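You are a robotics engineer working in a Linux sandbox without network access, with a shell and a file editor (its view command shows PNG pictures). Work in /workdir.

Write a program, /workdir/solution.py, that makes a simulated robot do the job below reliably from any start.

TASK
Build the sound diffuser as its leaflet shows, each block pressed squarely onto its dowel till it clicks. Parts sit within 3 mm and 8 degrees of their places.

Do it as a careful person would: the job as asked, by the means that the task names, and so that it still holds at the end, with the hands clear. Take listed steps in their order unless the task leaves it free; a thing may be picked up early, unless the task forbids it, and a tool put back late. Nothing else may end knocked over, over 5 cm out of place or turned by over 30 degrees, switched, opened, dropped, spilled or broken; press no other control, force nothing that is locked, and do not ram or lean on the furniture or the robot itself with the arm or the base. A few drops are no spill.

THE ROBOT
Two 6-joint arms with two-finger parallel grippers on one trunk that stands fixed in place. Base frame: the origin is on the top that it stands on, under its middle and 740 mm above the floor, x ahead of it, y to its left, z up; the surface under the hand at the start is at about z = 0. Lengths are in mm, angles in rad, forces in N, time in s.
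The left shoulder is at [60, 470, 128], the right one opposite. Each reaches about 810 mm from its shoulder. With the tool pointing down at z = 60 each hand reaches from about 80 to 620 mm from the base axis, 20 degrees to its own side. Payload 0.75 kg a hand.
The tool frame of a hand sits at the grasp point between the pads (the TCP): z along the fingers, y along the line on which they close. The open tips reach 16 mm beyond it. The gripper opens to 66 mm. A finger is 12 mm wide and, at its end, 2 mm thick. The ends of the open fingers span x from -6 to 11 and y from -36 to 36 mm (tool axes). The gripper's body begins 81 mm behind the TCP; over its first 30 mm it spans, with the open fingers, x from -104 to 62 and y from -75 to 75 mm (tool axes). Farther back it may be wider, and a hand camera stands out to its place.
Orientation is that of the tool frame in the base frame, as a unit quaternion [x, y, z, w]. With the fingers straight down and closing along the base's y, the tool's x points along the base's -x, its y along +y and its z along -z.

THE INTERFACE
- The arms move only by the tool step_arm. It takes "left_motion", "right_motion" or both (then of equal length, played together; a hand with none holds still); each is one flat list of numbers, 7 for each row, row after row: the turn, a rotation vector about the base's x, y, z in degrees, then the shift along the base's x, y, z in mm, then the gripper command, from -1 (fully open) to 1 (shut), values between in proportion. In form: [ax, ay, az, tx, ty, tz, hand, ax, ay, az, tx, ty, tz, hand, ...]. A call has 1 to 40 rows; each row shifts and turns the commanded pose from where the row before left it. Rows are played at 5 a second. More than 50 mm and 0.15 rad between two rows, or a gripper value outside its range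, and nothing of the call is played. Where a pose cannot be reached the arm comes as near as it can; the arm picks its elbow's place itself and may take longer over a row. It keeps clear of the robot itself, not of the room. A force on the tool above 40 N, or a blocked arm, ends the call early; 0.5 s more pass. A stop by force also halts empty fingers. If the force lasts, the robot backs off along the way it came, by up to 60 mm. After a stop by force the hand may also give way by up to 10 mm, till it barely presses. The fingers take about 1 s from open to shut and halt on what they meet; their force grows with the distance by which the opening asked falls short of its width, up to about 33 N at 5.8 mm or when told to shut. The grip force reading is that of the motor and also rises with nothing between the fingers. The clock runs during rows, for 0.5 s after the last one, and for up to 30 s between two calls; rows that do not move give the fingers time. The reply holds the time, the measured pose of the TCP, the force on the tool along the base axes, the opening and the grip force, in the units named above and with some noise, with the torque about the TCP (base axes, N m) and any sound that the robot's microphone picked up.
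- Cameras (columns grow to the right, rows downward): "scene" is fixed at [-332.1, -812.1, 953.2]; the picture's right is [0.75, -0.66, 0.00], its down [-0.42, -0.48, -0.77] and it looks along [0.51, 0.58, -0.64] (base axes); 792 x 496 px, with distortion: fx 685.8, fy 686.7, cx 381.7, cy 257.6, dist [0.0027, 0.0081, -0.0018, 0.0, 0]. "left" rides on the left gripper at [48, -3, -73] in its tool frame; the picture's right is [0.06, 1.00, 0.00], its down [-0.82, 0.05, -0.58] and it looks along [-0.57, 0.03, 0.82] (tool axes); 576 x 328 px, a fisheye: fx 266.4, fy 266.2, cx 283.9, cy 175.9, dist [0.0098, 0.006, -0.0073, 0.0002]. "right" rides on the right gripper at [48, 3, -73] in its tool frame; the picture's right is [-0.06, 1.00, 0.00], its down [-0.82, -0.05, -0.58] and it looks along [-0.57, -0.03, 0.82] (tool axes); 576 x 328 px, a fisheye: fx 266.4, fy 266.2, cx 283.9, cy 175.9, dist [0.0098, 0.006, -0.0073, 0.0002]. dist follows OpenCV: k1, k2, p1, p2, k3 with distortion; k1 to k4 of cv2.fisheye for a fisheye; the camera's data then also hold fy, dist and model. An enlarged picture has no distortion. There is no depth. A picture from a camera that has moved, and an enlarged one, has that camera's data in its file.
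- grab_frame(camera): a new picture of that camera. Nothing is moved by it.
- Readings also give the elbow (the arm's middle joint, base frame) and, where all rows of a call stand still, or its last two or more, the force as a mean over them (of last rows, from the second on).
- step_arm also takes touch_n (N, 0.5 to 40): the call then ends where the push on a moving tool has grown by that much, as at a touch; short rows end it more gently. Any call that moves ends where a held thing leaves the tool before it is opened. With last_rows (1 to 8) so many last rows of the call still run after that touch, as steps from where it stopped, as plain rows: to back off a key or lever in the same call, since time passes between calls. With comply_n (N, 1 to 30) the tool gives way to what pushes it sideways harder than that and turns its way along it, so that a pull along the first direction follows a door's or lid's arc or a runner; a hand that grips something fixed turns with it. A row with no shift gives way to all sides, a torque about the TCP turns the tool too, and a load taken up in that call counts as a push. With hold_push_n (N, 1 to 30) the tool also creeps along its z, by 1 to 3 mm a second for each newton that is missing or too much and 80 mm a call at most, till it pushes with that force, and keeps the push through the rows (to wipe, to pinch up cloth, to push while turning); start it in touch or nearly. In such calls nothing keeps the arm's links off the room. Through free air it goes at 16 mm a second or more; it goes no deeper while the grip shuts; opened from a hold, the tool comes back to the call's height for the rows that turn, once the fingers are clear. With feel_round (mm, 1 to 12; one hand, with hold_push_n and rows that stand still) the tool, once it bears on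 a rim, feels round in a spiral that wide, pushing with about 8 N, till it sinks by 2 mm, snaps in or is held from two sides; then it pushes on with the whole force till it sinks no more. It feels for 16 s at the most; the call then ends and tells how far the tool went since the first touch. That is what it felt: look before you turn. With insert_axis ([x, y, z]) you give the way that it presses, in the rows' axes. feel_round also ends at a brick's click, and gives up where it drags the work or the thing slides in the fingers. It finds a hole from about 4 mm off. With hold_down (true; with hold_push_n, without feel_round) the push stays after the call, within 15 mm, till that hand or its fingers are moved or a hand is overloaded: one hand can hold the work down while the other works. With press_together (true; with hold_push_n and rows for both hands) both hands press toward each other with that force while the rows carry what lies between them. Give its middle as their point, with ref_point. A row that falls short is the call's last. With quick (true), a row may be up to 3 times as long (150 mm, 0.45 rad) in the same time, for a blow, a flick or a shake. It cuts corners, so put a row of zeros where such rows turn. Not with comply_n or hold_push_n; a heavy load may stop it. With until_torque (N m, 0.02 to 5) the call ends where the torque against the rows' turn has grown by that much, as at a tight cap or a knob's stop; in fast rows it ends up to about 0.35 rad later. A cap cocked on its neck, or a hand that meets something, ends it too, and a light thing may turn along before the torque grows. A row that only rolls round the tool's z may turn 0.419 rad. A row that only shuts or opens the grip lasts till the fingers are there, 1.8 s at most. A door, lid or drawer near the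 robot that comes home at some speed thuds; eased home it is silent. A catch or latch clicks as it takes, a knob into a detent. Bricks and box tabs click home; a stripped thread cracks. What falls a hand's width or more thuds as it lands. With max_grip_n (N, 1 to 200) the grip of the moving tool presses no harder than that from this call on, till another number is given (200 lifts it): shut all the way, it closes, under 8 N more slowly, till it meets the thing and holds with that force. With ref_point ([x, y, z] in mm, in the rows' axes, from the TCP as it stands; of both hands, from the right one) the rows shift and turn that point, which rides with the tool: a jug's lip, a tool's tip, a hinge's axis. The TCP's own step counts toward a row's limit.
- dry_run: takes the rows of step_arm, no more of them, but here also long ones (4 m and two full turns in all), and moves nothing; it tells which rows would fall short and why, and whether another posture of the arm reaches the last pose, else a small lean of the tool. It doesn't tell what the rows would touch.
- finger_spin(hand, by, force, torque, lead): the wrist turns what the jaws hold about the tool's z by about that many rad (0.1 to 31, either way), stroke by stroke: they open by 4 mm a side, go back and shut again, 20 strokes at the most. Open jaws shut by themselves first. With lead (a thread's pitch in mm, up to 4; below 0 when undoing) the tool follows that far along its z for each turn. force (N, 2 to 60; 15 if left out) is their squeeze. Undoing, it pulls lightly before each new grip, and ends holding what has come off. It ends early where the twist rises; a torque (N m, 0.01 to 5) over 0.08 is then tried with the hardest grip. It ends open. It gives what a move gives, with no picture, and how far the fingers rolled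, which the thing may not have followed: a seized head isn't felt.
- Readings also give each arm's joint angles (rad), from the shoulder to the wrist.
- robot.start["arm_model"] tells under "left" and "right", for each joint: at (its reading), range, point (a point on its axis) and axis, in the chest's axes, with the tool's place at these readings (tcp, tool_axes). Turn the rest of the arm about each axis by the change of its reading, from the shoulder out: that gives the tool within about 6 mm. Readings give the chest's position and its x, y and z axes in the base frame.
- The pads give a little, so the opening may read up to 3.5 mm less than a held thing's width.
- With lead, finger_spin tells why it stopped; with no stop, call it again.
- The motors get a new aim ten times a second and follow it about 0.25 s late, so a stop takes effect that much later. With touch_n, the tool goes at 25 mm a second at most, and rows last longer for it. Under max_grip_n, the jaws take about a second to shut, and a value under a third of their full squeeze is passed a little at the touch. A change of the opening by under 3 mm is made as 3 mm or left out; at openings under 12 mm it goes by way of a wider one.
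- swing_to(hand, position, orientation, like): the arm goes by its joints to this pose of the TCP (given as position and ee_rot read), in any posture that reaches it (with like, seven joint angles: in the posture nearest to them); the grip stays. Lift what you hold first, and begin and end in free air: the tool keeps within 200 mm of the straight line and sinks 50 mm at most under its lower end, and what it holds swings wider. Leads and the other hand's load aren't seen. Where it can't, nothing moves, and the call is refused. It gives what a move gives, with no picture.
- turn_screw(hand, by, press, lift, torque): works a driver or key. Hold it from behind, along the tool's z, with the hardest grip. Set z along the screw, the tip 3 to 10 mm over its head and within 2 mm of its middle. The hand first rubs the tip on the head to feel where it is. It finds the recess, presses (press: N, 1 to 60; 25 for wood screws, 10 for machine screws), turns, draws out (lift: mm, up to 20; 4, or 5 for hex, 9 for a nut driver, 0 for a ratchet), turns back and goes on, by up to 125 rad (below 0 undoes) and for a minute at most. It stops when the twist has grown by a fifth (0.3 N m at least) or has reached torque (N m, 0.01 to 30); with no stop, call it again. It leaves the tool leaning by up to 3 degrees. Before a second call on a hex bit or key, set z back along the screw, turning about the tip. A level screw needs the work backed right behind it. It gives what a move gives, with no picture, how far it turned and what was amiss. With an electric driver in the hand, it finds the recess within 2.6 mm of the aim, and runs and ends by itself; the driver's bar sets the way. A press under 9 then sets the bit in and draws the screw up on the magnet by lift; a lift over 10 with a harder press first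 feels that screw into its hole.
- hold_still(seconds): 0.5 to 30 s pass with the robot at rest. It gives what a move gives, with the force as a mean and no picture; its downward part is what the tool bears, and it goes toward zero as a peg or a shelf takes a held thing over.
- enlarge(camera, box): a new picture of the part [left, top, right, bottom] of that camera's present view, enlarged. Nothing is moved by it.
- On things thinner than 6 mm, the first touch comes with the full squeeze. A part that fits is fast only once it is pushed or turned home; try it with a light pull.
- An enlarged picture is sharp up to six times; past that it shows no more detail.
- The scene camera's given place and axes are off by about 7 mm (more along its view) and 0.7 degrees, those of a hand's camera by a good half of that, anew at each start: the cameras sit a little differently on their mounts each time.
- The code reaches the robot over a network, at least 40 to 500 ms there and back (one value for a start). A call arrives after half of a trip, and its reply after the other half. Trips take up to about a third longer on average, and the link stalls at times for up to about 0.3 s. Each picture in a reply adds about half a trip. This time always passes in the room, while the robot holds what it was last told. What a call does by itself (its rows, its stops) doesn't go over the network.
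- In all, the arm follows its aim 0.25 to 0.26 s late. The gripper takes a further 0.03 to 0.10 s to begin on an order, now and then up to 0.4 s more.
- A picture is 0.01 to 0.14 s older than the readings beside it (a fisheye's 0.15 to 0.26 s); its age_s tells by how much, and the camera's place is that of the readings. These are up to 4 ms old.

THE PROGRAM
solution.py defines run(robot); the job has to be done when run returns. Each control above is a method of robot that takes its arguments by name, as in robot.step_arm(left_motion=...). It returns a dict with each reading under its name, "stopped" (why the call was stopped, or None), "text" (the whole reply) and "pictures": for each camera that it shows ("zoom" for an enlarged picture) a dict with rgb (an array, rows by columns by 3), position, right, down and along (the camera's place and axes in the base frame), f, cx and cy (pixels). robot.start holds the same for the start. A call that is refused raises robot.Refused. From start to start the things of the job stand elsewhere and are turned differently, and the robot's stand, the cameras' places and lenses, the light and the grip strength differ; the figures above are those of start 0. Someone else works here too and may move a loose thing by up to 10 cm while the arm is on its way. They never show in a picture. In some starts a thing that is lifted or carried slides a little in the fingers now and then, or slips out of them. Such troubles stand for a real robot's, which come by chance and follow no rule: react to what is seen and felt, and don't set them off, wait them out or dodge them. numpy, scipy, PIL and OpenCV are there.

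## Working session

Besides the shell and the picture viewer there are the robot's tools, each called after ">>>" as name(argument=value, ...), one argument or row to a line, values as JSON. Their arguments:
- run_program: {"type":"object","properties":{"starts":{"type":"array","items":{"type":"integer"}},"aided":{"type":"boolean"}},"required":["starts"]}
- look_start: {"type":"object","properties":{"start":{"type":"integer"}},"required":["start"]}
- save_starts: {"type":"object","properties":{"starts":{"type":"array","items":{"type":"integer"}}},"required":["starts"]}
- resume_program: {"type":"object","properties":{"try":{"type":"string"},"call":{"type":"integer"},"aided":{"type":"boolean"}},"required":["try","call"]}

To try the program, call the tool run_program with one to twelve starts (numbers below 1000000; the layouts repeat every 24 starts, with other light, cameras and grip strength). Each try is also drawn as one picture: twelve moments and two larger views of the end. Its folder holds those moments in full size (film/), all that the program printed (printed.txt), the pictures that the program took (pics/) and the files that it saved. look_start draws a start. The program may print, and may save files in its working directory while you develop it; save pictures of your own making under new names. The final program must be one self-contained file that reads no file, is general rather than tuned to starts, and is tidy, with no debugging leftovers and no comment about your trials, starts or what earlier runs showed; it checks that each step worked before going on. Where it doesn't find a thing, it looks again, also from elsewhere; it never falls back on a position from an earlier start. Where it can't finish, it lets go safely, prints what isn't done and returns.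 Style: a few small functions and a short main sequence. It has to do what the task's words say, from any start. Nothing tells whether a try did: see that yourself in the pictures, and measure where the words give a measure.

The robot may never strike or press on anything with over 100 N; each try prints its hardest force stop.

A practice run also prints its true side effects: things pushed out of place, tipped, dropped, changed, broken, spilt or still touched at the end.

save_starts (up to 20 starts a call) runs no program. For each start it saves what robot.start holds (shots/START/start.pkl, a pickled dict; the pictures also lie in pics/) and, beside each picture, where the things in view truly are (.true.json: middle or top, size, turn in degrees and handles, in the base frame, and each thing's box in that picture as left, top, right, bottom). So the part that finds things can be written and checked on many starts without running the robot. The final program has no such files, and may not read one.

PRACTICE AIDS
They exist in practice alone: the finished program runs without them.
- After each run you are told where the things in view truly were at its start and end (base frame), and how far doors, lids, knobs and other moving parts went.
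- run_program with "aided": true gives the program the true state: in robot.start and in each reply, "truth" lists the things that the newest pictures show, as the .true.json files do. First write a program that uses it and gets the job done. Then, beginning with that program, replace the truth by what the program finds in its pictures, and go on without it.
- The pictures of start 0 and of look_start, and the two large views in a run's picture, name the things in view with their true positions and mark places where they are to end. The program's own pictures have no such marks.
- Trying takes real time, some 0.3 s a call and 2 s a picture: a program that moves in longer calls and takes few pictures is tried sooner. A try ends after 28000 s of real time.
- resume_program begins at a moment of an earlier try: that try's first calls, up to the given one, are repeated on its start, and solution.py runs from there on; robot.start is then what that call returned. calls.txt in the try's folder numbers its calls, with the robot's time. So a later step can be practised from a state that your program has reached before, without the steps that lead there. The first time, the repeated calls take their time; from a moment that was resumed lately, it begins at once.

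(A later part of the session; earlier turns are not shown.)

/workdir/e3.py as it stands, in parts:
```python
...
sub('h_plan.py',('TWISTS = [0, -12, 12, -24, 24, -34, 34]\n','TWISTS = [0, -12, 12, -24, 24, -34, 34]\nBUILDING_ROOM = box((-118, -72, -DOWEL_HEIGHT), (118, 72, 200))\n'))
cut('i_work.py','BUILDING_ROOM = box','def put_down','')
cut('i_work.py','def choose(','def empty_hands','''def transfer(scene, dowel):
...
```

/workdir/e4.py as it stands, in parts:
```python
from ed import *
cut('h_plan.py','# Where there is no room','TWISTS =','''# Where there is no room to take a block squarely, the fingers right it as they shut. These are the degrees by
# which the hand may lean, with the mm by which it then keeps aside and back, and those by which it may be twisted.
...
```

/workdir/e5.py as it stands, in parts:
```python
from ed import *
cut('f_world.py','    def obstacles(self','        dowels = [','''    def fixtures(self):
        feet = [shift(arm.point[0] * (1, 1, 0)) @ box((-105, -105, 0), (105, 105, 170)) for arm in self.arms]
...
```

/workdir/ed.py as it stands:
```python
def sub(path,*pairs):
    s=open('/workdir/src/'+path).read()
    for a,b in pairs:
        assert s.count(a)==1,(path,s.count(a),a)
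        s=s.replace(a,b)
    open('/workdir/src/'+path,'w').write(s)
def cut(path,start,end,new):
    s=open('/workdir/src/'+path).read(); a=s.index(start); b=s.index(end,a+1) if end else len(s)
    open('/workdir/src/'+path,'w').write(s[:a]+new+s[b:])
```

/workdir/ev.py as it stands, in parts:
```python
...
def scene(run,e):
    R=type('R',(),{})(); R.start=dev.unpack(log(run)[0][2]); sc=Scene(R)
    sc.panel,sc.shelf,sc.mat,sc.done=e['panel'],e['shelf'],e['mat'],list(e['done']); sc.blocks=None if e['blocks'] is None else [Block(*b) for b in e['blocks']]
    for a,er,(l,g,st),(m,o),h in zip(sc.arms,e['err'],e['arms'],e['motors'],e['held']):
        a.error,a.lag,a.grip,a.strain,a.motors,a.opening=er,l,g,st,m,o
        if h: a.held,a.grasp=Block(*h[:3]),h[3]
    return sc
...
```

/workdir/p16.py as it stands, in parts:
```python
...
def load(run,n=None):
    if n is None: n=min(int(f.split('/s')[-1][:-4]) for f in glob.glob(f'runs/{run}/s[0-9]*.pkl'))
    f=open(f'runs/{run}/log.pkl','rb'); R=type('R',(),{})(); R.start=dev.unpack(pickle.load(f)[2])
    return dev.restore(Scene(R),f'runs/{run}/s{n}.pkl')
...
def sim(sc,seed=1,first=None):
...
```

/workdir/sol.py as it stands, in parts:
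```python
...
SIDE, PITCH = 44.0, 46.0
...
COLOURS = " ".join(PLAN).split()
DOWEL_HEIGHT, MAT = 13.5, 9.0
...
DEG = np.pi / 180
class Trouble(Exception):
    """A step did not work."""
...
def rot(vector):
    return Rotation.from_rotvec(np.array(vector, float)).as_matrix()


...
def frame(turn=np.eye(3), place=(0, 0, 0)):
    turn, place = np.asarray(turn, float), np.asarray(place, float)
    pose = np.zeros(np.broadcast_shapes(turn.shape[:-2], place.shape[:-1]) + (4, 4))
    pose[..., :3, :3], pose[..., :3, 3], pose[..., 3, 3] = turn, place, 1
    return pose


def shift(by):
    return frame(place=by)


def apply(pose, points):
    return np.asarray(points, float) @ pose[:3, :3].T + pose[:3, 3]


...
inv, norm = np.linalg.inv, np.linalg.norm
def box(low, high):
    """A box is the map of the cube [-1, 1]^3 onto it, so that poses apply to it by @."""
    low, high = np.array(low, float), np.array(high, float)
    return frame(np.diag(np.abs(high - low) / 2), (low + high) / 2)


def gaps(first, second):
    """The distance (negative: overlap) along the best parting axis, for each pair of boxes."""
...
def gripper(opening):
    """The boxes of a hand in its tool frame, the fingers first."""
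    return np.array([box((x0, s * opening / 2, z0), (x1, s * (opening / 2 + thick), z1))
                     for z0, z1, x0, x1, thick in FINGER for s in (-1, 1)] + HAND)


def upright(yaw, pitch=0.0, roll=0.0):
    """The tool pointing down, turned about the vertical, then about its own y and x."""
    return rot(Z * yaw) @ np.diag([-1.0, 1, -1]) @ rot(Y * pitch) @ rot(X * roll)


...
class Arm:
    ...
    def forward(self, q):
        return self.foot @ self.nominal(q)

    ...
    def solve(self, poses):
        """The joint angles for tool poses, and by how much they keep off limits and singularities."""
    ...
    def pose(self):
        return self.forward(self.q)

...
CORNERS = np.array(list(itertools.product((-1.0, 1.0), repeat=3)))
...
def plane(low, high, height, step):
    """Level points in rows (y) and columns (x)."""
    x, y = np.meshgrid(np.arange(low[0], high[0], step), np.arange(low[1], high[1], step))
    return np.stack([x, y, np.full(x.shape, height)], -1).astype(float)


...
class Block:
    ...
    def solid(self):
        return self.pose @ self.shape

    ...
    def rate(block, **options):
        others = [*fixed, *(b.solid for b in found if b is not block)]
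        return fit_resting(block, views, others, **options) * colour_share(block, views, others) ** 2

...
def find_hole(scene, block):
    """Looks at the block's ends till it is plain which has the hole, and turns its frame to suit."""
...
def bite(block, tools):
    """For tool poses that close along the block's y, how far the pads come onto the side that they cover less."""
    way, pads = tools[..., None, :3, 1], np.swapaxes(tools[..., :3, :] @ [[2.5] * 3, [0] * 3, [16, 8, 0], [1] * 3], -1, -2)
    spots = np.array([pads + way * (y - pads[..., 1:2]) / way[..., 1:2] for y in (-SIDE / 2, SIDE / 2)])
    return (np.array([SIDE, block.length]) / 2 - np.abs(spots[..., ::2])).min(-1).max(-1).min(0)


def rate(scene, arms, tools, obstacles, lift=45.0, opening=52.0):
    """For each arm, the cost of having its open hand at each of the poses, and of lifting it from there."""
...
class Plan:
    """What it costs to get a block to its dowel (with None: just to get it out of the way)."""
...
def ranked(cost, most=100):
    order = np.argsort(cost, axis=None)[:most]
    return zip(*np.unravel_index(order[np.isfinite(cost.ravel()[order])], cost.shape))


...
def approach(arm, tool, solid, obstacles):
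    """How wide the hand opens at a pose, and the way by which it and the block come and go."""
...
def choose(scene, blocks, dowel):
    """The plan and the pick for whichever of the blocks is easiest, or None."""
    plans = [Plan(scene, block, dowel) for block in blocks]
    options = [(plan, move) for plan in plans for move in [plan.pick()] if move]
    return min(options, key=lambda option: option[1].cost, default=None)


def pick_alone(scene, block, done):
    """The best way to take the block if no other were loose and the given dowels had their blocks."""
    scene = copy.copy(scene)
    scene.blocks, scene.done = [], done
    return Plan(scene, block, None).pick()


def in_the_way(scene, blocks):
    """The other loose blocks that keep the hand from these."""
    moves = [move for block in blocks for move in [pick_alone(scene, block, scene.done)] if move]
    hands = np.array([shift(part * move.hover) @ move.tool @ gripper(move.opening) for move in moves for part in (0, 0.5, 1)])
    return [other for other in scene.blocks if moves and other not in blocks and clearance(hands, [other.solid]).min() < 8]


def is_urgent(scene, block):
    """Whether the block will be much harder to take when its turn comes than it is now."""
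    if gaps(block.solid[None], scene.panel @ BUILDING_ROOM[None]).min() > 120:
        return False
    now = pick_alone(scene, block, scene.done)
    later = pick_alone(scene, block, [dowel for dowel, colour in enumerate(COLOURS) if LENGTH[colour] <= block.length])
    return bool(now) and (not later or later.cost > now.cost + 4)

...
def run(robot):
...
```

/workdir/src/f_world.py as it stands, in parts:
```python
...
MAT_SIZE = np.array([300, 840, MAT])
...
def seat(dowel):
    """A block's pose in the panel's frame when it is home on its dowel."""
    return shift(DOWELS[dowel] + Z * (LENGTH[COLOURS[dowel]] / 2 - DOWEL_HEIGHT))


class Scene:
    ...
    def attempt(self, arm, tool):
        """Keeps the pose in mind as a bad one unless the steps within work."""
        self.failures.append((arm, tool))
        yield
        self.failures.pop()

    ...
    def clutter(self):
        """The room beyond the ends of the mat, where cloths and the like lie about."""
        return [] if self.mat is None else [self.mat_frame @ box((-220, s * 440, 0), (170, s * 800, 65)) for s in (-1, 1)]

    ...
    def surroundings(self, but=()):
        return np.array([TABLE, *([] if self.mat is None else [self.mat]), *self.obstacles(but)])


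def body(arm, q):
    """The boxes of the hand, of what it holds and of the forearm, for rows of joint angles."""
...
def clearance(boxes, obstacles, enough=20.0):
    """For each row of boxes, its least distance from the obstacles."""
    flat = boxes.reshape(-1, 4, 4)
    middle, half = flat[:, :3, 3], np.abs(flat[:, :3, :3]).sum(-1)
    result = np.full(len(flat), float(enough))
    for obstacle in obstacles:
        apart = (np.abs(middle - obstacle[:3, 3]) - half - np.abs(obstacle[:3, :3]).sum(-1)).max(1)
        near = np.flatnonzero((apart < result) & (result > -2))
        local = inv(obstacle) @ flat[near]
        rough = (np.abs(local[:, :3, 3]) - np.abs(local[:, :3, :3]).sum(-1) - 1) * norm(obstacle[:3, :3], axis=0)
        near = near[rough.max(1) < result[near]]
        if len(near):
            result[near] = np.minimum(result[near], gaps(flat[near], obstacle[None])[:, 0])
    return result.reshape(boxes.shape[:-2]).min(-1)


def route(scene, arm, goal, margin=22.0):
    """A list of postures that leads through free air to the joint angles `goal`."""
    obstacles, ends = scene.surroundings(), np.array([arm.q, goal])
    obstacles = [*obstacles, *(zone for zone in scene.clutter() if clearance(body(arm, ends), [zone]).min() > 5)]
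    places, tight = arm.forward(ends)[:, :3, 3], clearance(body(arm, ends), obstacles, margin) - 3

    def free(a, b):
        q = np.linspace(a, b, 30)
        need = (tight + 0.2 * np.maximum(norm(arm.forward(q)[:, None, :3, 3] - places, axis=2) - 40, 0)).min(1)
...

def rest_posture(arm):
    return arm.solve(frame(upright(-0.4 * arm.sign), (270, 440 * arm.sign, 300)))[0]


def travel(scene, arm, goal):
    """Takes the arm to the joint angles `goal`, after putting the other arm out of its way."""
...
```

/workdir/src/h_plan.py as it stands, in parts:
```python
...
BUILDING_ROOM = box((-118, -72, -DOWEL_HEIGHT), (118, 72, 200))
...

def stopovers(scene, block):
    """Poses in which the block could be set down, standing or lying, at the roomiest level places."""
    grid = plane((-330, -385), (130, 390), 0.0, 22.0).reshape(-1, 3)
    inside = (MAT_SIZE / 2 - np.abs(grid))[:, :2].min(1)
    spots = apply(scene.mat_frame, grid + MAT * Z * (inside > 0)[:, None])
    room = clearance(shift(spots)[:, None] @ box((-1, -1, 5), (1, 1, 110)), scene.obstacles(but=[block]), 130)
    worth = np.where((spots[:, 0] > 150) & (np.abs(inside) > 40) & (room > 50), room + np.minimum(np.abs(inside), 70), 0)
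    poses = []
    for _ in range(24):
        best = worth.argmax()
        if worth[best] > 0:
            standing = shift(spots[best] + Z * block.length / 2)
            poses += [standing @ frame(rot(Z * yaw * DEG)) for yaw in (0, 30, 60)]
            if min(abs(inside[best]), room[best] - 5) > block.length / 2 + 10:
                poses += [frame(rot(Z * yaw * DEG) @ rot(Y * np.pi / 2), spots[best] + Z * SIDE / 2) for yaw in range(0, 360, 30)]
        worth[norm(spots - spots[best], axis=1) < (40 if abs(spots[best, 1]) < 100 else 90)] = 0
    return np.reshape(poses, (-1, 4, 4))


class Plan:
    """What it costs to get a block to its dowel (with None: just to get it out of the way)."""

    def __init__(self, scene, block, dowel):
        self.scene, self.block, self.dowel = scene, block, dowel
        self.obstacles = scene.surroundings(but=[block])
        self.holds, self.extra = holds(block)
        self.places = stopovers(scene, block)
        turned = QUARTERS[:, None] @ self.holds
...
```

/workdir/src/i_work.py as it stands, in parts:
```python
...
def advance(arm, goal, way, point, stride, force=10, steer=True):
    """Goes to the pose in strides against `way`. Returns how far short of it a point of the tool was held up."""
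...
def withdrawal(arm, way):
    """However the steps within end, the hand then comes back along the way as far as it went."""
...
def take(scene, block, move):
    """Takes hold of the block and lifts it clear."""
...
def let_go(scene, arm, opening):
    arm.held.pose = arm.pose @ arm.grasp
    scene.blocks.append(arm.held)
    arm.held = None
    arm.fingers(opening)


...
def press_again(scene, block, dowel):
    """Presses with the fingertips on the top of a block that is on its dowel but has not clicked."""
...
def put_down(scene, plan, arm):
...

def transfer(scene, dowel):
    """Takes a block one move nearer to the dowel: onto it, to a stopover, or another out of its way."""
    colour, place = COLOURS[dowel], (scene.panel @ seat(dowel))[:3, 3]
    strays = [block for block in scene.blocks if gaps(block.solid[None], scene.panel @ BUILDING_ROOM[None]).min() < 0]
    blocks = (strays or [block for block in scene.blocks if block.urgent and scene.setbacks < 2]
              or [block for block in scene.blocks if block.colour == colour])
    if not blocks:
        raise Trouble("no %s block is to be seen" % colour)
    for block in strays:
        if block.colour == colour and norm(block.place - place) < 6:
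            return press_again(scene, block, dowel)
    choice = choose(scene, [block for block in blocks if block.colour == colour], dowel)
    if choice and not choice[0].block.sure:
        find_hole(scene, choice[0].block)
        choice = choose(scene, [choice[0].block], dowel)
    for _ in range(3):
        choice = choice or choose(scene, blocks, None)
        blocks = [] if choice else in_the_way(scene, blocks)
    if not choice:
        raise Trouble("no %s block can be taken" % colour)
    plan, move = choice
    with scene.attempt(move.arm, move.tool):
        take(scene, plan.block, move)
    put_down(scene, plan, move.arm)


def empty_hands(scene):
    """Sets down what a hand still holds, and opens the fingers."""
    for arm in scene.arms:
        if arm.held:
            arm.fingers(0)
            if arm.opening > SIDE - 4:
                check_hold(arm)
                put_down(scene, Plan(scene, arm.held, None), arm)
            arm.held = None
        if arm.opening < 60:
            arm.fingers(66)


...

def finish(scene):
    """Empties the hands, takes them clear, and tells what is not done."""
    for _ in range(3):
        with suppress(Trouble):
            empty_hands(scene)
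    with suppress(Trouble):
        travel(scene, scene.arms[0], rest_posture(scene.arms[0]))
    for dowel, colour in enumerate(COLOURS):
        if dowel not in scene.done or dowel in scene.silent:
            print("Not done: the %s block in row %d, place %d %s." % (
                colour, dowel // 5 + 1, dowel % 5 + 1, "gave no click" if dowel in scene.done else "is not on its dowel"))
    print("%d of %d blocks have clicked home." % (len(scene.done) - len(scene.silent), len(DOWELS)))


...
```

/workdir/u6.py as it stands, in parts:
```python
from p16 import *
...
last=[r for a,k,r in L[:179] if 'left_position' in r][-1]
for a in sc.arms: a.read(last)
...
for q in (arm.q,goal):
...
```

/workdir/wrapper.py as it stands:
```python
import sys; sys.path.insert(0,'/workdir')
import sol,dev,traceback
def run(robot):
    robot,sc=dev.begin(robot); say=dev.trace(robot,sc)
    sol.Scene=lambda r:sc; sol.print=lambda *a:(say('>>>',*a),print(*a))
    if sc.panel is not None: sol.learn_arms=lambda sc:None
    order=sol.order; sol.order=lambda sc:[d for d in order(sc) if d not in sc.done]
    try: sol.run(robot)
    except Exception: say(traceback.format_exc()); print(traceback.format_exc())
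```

```bash
cd /workdir && cat > /tmp/e.py <<'E'
import sys; sys.path.insert(0,'/workdir')
from ed import *
cut('f_world.py','def route(','def rest_posture','''def shortest_way(nodes, free):
    """The postures on the shortest way from the first of them to the second by free legs, or None."""
    length, checked = norm((nodes[:, None] - nodes) * (3, 3, 2, 1, 1, 0.5), axis=2) + 0.1, set()
    while True:
        distance, toward = dijkstra(length, indices=1, return_predecessors=True)
        if not np.isfinite(distance[0]):
            return None
        way = [0]
        while way[-1] != 1:
            way.append(toward[way[-1]])
        legs = set(zip(way, way[1:])) - checked
        if not legs:
            return nodes[way]
        for i, j in legs:
            checked.add((i, j))
            if not free(nodes[i], nodes[j]):
                length[i, j] = length[j, i] = 0


def route(scene, arm, goal):
    """Postures that lead to the joint angles `goal`, keeping as wide of things as the two ends allow."""
    def free(a, b):
        q = np.linspace(a, b, 30)
        need = (tight + 0.2 * np.maximum(norm(arm.forward(q)[:, None, :3, 3] - places, axis=2) - 40, 0)).min(1)
        return np.all(clearance(body(arm, q), obstacles, margin) >= np.minimum(need, margin))

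    ends = np.array([arm.q, goal])
    obstacles = [*scene.surroundings(), *(zone for zone in scene.clutter() if clearance(body(arm, ends), [zone]).min() > 5)]
    lifts = np.array([(0, 0, 1), (-0.7, 0, 1), (0.6, 0, 1), (-0.3, 0.6, 1), (-1.2, 1, 1), (-1, 0, 0.1)]) * (1, arm.sign, 1)
    raised = [shift(by * lift) @ pose for pose in arm.forward(ends) for lift in lifts for by in (40, 90, 150)]
    q, spare = arm.solve(np.array([*raised, *(frame(upright(0), (300, y * arm.sign, 300)) for y in (150, 400))]))
    nodes, places = np.r_[ends, q[spare > -0.05]], arm.forward(ends)[:, :3, 3]
    for margin, slack in (22, 3), (14, 3), (8, 3), (8, 7):
        tight = clearance(body(arm, ends), obstacles, margin) - slack
        way = shortest_way(nodes, free)
        if way is not None:
            return way
    raise Trouble("no free way for the %s arm" % arm.side)


''')
cut('i_work.py','def finish(scene)','    for dowel, colour in enumerate(COLOURS):','''def finish(scene):
    """Empties the hands, takes them clear, and tells what is not done."""
    for _ in range(3):
        with suppress(Trouble):
            empty_hands(scene)
    for arm in scene.arms:
        if arm.held:
            with suppress(Trouble), withdrawal(arm, Z):
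                advance(arm, shift(-arm.pose[2, 3] * Z) @ arm.pose, Z, arm.grasp[:3, 3], 8)
                let_go(scene, arm, 66)
    with suppress(Trouble):
        travel(scene, scene.arms[0], rest_posture(scene.arms[0]))
''')
E
python3 /tmp/e.py && ./build.sh && cp wrapper.py solution.py && cat >> u6.py <<'E'
print(arm.forward(route(sc,arm,goal))[:,:3,3])
E
python3 u6.py | tail -5; python3 - <<'E'
import glob,re
d={}
for f in sorted(glob.glob('/workdir/runs/*/s[0-9]*.pkl')):
    r=f.split('/')[-2]; d.setdefault(int(r.split('start')[1])%24,set()).add(r)
print({k:sorted(v)[-2:] for k,v in sorted(d.items())})
E
cat p17.py | head -30
```

```text
[[455.1 455.3  66.4]
 [415.1 455.4  70.3]
 [427.1 455.4 106.3]
 [300.  150.  300. ]
 [169.4 -79.  156.1]]
{0: ['019_start24'], 1: ['019_start49'], 2: ['017_start26'], 3: ['013_start3', '017_start27'], 4: ['013_start4', '017_start28'], 5: ['017_start29'], 6: ['017_start30', '019_start54'], 7: ['017_start31'], 8: ['017_start32'], 9: ['017_start33'], 10: ['013_start10', '017_start34'], 11: ['019_start35'], 12: ['019_start36'], 13: ['019_start37'], 14: ['014_start14', '015_start14'], 15: ['019_start39'], 16: ['015_start16', '016_start16'], 19: ['019_start43'], 20: ['019_start44'], 21: ['013_start21', '017_start45'], 22: ['019_start46']}
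from p16 import *; import draw
ims=[]
for run in ('013_start3','013_start4','013_start10','013_start21'):
    sc=load(run); b=Block('black',np.eye(4)); ims.append(draw.plan(sc,[p@box((-2,-2,-2),(2,2,2)) for p in stopovers(sc,b)],.55))
    print(run,sc.shelf[0,3],apply(sc.panel,DOWELS)[:,0].max(),[(b.colour,b.place.round().tolist()) for b in sc.blocks if b.colour=='white'])
draw.sheet(ims,2)
```

```bash
cd /workdir && (timeout 560 python3 p16.py 019_start24 019_start49 017_start26 017_start27 017_start28 017_start29 019_start54 017_start31 017_start32 017_start33 > /tmp/u0.txt 2>&1 & timeout 560 python3 p16.py 017_start34 019_start35 019_start36 019_start37 015_start14 019_start39 019_start43 019_start44 017_start45 019_start46 > /tmp/u1.txt 2>&1; wait; for f in /tmp/u0.txt /tmp/u1.txt; do awk '{n=gsub(/>/,">"); s=""; for(i=4;i<=NF;i++) if($i ~ /\*|~|!|^U/) s=s" "$i; print $1,$2,$3,n,s}' $f; done)
```

```text
019_start24 0 83s 29  Rl0~12(5)>0 Ll0~12(5)>0
019_start49 0 87s 28  Rl15~18(7)>15 Ll15~18(6)>-75 Rl30~25(9)>30
017_start26 0 62s 23 
017_start27 0 79s 26  Ll30~12(6)>-60
017_start28 0 62s 24  Rs15~12(3)>15 Ll15~12(4)>15
017_start29 0 60s 24 
019_start54 0 80s 27  Ut Rtl0~18(4)>0
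017_start34 0 38s 24  Ll15~12(5)>15
019_start35 0 71s 26  Ls-15~12(4)>-15 Rl-45~12(3)>45
019_start36 15 87s 1  Ub **no taken** **no taken** **no taken** **no taken** **no taken** **no taken** **no taken** **no taken** **no taken** **no taken** **no taken** **no taken** **no taken** **no taken** **no taken**
019_start37 0 79s 29  Rl-30~12(6)>-30 Ll-15~12(6)>-15
015_start14 0 93s 30 
019_start39 0 90s 28  Ll16~12(5)>15 Rl0~12(4)>0
019_start43 0 64s 22  Rl0~12(4)>0
```

```bash
cd /workdir && cat > u7.py <<'E'
from p16 import *
sc=load('019_start36')
for b in sc.blocks:
    if is_urgent(sc,b):
        t=time.time(); m=pick_alone(sc,b,sc.done); print(b.colour,b.place,m.cost,m.tool,time.time()-t); print(choose(sc,[b],None)); W=in_the_way(sc,[b]); print([(w.colour,w.place) for w in W])
        c=choose(sc,W,None); print(c and c[1].cost)
        hands=np.array([shift(part * m.hover) @ m.tool @ gripper(m.opening) for part in (0, 0.5, 1)])
        print([(o.colour,o.place,clearance(hands,[o.solid]).min(),gaps(b.solid[None],o.solid[None])) for o in sc.blocks if norm(o.place-b.place)<140])
E
python3 u7.py; python3 -c "
import cProfile,pstats
from p16 import *
sc=load('019_start39'); cProfile.run('sim(sc,first=4)','/tmp/prof'); pstats.Stats('/tmp/prof').sort_stats('cumtime').print_stats(14)" | tail -22 | cut -c1-140
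```

```text
black [492.4 195.8  29.1] 4.117277772948378 [[  0.3   0.9   0.3 486.7]
 [  0.9  -0.4   0.2 153.3]
 [  0.3   0.2  -0.9  43.9]
 [  0.    0.    0.    1. ]] 0.7566447257995605
None
[('teal', array([426.7, 201.7,  29. ]))]
0.25918821469258024
[('teal', array([426.7, 201.7,  29. ]), np.float64(-10.085395281958515), array([[6.4]])), ('black', array([359.8, 238.2,  29.7]), np.float64(20.0), array([[82.1]])), ('black', array([492.4, 195.8,  29.1]), np.float64(1.2112750404311754), array([[-44.]]))]
         2848065 function calls (2847905 primitive calls) in 29.254 seconds

   Ordered by: cumulative time
   List reduced from 312 to 14 due to restriction <14>

   ncalls  tottime  percall  cumtime  percall filename:lineno(function)
        1    0.000    0.000   29.255   29.255 {built-in method builtins.exec}
        1    0.000    0.000   29.254   29.254 <string>:1(<module>)
        1    0.000    0.000   29.254   29.254 /workdir/p16.py:26(sim)
      120    0.560    0.005   27.923    0.233 /workdir/sol.py:1158(rate)
       26    0.095    0.004   27.582    1.061 /workdir/sol.py:1212(__init__)
     1026    6.365    0.006   24.489    0.024 /workdir/sol.py:825(clearance)
        6    0.001    0.000   16.924    2.821 /workdir/sol.py:1552(transfer)
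       10    0.000    0.000   16.426    1.643 /workdir/sol.py:1317(choose)
   144934   13.988    0.000   13.988    0.000 {method 'reduce' of 'numpy.ufunc' objects}
       15    0.000    0.000   12.330    0.822 /workdir/sol.py:1338(is_urgent)
       10    0.000    0.000   12.327    1.233 /workdir/sol.py:1324(pick_alone)
    44629    0.028    0.000   10.550    0.000 {method 'max' of 'numpy.ndarray' objects}
     6551    1.359    0.000    5.835    0.001 /workdir/sol.py:80(gaps)
```

```bash
cd /workdir && cat > u7.py <<'E'
from p16 import *
sc=load('019_start36'); print(sim(sc,first=1))
for b in sc.blocks:
    if b.urgent:
        m=pick_alone(sc,b,sc.done); print(b.colour,b.place,m and (m.cost,m.tool,m.hover)); print(choose(sc,[b],None)); W=in_the_way(sc,[b]); print([(w.colour,w.place) for w in W])
        hands=np.array([shift(part * m.hover) @ m.tool @ gripper(m.opening) for part in (0, 0.5, 1)])
        print([(o.colour,o.place,clearance(hands,[o.solid]).min(),gaps(b.solid[None],o.solid[None])) for o in sc.blocks if norm(o.place-b.place)<140])
        p=Plan(sc,b,None); print(p.holding.min(1),np.isfinite(p.holding).sum(1),len(p.places))
E
python3 u7.py
```

```text
Ub |w3 Ltl0>0 **no white block can be taken**
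black [492.4 195.8  29.1] (np.float64(4.117277772948378), array([[  0.3,   0.9,   0.3, 486.7],
       [  0.9,  -0.4,   0.2, 153.3],
       [  0.3,   0.2,  -0.9,  43.9],
       [  0. ,   0. ,   0. ,   1. ]]), array([-11.2,   4.7,  58.8]))
None
[]
[('black', array([359.8, 238.2,  29.7]), np.float64(20.0), array([[82.1]])), ('black', array([492.4, 195.8,  29.1]), np.float64(1.2112750404311754), array([[-44.]]))]
[0. 0.] [43 43] 18
```

```bash
cd /workdir && cat >> u7.py <<'E'
        s2=copy.copy(sc); s2.blocks=[]; p2=Plan(s2,b,None); print(np.isfinite(p2.holding).sum(1))
        for P in (p2,p):
          for twist, (lean, aside, back) in itertools.product(TWISTS, LEANS):
            tools = b.pose @ QUARTERS[:, None] @ P.holds @ frame(rot(X * lean * DEG)) @ shift((0, aside, -back))
            tools[..., :3, :3] = rot(Z * twist * DEG) @ tools[..., :3, :3]
            cost = rate(sc, sc.arms, tools, P.obstacles, opening=52 + abs(twist) / 3)+P.holding[:,None]; B=bite(b, inv(b.pose @ QUARTERS[:, None]) @ tools)
            r=[(a,k,g) for a,k,g in ranked(cost,300)]; ok=[]
            for a,k,g in r:
                pivot = shift(tools[k, g, :3, 3]); swung = pivot @ frame(rot(Z * twist * DEG), 5 * Z) @ inv(pivot) @ b.solid
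                if approach(sc.arms[a], tools[k, g], b.solid, P.obstacles): ok.append((int(a),int(g),round(float(B[k,g])),round(float(gaps(swung[None], P.obstacles).min()))))
            if ok: print(twist,lean,aside,back,len(r),ok[:6])
          print()
E
python3 u7.py | tail -n +10
```

```text
[71 69]
0 -18 3 14 6 [(1, 67, 12, -1), (1, 65, 12, -1)]
0 18 -3 14 4 [(1, 4, 15, -1)]
-12 -12 2 10 3 [(1, 65, 13, -2), (1, 68, 12, -1)]
-12 -18 3 14 5 [(1, 62, 12, -3), (1, 65, 11, -2)]
-12 12 -2 10 1 [(1, 8, 8, -2)]
-12 18 -3 14 3 [(1, 11, 8, -3), (1, 8, 6, -2)]
```

```bash
cd /workdir && cat > /tmp/e.py <<'E'
import sys; sys.path.insert(0,'/workdir')
from ed import *
cut('h_plan.py','def stopovers(','class Plan','''def stopovers(scene, block):
    """Poses in which the block could be set down, standing or lying, at the roomiest level places."""
    def inside(points):
        return (MAT_SIZE / 2 - np.abs(apply(inv(scene.mat_frame), points)))[..., :2].min(-1)

    spots, obstacles = apply(scene.mat_frame, plane((-330, -385), (130, 390), 0.0, 22.0).reshape(-1, 3)), scene.obstacles(but=[block])
    edge, spots[:, 2] = np.abs(inside(spots)), MAT * (inside(spots) > 0)
    room = clearance(shift(spots)[:, None] @ box((-1, -1, 5), (1, 1, 110)), obstacles, 130)
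    worth, poses = np.where((spots[:, 0] > 150) & (edge > 40) & (room > 50), room + np.minimum(edge, 70), 0), []
    while worth.max() > 0 and len(poses) < 300:
        spot = spots[worth.argmax()]
        poses += [frame(rot(Z * yaw * DEG), spot + Z * block.length / 2) for yaw in (0, 30, 60)]
        for yaw in range(0, 360, 30):
            lying = frame(rot(Z * yaw * DEG) @ rot(Y * np.pi / 2), spot + Z * SIDE / 2)
            level = np.all(inside(apply(lying @ block.shape, CORNERS)) * np.sign(inside(spot)) > 10)
            poses += [lying] * int(level and gaps((lying @ block.shape)[None], obstacles).min() > 15)
        worth[norm((spots - spot)[:, :2], axis=1) < (40 if abs(spot[1]) < 100 else 90)] = 0
    return np.reshape(poses, (-1, 4, 4))


''')
sub('f_world.py',('''    middle, half = flat[:, :3, 3], np.abs(flat[:, :3, :3]).sum(-1)
''','''    middle, half = flat[:, :3, 3].T.copy(), (np.abs(flat[:, :3, :3]) @ np.ones(3)).T.copy()
'''),('''        apart = (np.abs(middle - obstacle[:3, 3]) - half - np.abs(obstacle[:3, :3]).sum(-1)).max(1)
''','''        apart = (np.abs(middle - obstacle[:3, 3:]) - half - np.abs(obstacle[:3, :3]).sum(1, keepdims=True)).max(0)
'''),('''np.abs(local[:, :3, :3]).sum(-1) - 1)''','''np.abs(local[:, :3, :3]) @ np.ones(3) - 1)'''))
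cut('i_work.py','def transfer(','def empty_hands','''def next_pick(scene, blocks, dowel):
    """The plan and the pick that bring one of the blocks nearer to the dowel, or to a freer place, or None."""
    choice = choose(scene, [block for block in blocks if block.colour == COLOURS[dowel]], dowel)
    if choice and not choice[0].block.sure:
        find_hole(scene, choice[0].block)
        choice = choose(scene, [choice[0].block], dowel)
    for _ in range(3):
        choice = choice or choose(scene, blocks, None)
        blocks = [] if choice else in_the_way(scene, blocks)
    return choice


def transfer(scene, dowel):
    """Takes a block one move nearer to the dowel: onto it, to a stopover, or another out of its way."""
    colour, place = COLOURS[dowel], (scene.panel @ seat(dowel))[:3, 3]
    strays = [block for block in scene.blocks if gaps(block.solid[None], scene.panel @ BUILDING_ROOM[None]).min() < 0]
    urgent = [block for block in scene.blocks if block.urgent and scene.setbacks < 2]
    fitting = [block for block in scene.blocks if block.colour == colour]
    if not fitting:
        raise Trouble("no %s block is to be seen" % colour)
    for block in fitting:
        if norm(block.place - place) < 6:
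            return press_again(scene, block, dowel)
    choice = next_pick(scene, strays or urgent, dowel) or (not strays and next_pick(scene, fitting, dowel))
    if not choice:
        raise Trouble("a block on the panel cannot be taken off" if strays else "no %s block can be taken" % colour)
    plan, move = choice
    with scene.attempt(move.arm, move.tool):
        take(scene, plan.block, move)
    put_down(scene, plan, move.arm)


''')
E
python3 /tmp/e.py && ./build.sh && cat > ps.sh <<'E'
#!/bin/bash
python3 p16.py 019_start36 019_start24 019_start49 017_start26 017_start27 017_start28 017_start29 019_start54 017_start31 017_start32 017_start33 > /tmp/u0.txt 2>&1 &
python3 p16.py 017_start34 019_start35 019_start37 015_start14 019_start39 019_start43 019_start44 017_start45 019_start46 016_start16 > /tmp/u1.txt 2>&1; wait
for f in /tmp/u0.txt /tmp/u1.txt; do awk '{n=gsub(/>/,">"); s=""; for(i=4;i<=NF;i++) if($i ~ /\*|~|!|^U/) s=s" "$i; print $1,$2,$3,n,s}' $f; done
E
chmod +x ps.sh; ./ps.sh
```

```text
019_start36 0 48s 30  Ub Lbl15~19(4)>14 Rl-30~12(3)>60 Ll-30~12(6)>-30 Rl1~28(10)>0
019_start24 0 46s 29  Rl0~12(5)>0 Ll0~12(5)>0
019_start49 0 46s 28  Rl15~18(7)>15 Ll15~18(6)>-75 Rl30~25(9)>30
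017_start26 0 31s 23 
017_start27 0 40s 26  Ll30~12(6)>-60
017_start28 0 31s 24  Rs15~12(3)>15 Ll15~12(4)>15
017_start29 0 25s 24 
019_start54 0 36s 27  Ut Rtl0~18(4)>0
017_start31 0 38s 25 
017_start32 0 36s 29 
017_start33 0 30s 25  Ls0~12(2)>0 Rl30~18(7)>30
017_start34 0 21s 24  Ll15~12(5)>15
019_start35 0 38s 26  Ls-15~12(4)>-15 Rl-45~12(3)>45
019_start37 0 36s 29  Rl-30~12(6)>-30 Ll-15~12(6)>-15
015_start14 0 41s 30 
019_start39 0 41s 28  Ll16~12(5)>15 Rl0~12(4)>0
019_start43 0 28s 22  Rl0~12(4)>0
019_start44 0 44s 26  Rl0~12(5)>0 Ll-30~12(3)>60
017_start45 0 34s 30  Rl0~12(5)>0
019_start46 0 33s 25  Ll0~12(4)>0 Rl-45~12(4)>45
016_start16 0 29s 21  Rs0~12(2)>0
```

```bash
cd /workdir && cat > /tmp/e.py <<'E'
import sys; sys.path.insert(0,'/workdir')
from ed import *
sub('i_work.py',('''    if not fitting:
        raise Trouble("no %s block is to be seen" % colour)
''',''),
('''        raise Trouble("a block on the panel cannot be taken off" if strays else "no %s block can be taken" % colour)
''','''        raise Trouble("no %s block is in sight and in reach" % (strays[0].colour if strays else colour))
'''))
E
python3 /tmp/e.py && ./build.sh && cp wrapper.py solution.py && cp sol.py sol024.py && rm -rf src_024 && cp -r src src_024 && python3 p16.py 019_start43 && df -h /workdir | tail -1 && du -sh runs
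```

```text
019_start43 0 28s |w3 Ls0>0 |w5 Ls0>0 |w11 Ls-15>-15 |y9 Rs-30>-30 |y12 Rs0>0 |y1 Rs-15>-15 |t4 Ls-30>-30 |t7 Rs-15>-15 |t10 Rl0~12(4)>0 Rl45>-45 Rs0>0 |r8 Ls-30>-30 |r14 Rl-45>45 Rs-30>-30 |r0 Rl30>-60 Ls0>0 |b13 Rs-30>-30 |b2 Ll-15>75 Ls-15>-15 |b6 Ll-15>-15 Ll45>-45 Rs-15>-15
/dev/vda        252G  5.7G   76G   7% /
4.2G	runs
```

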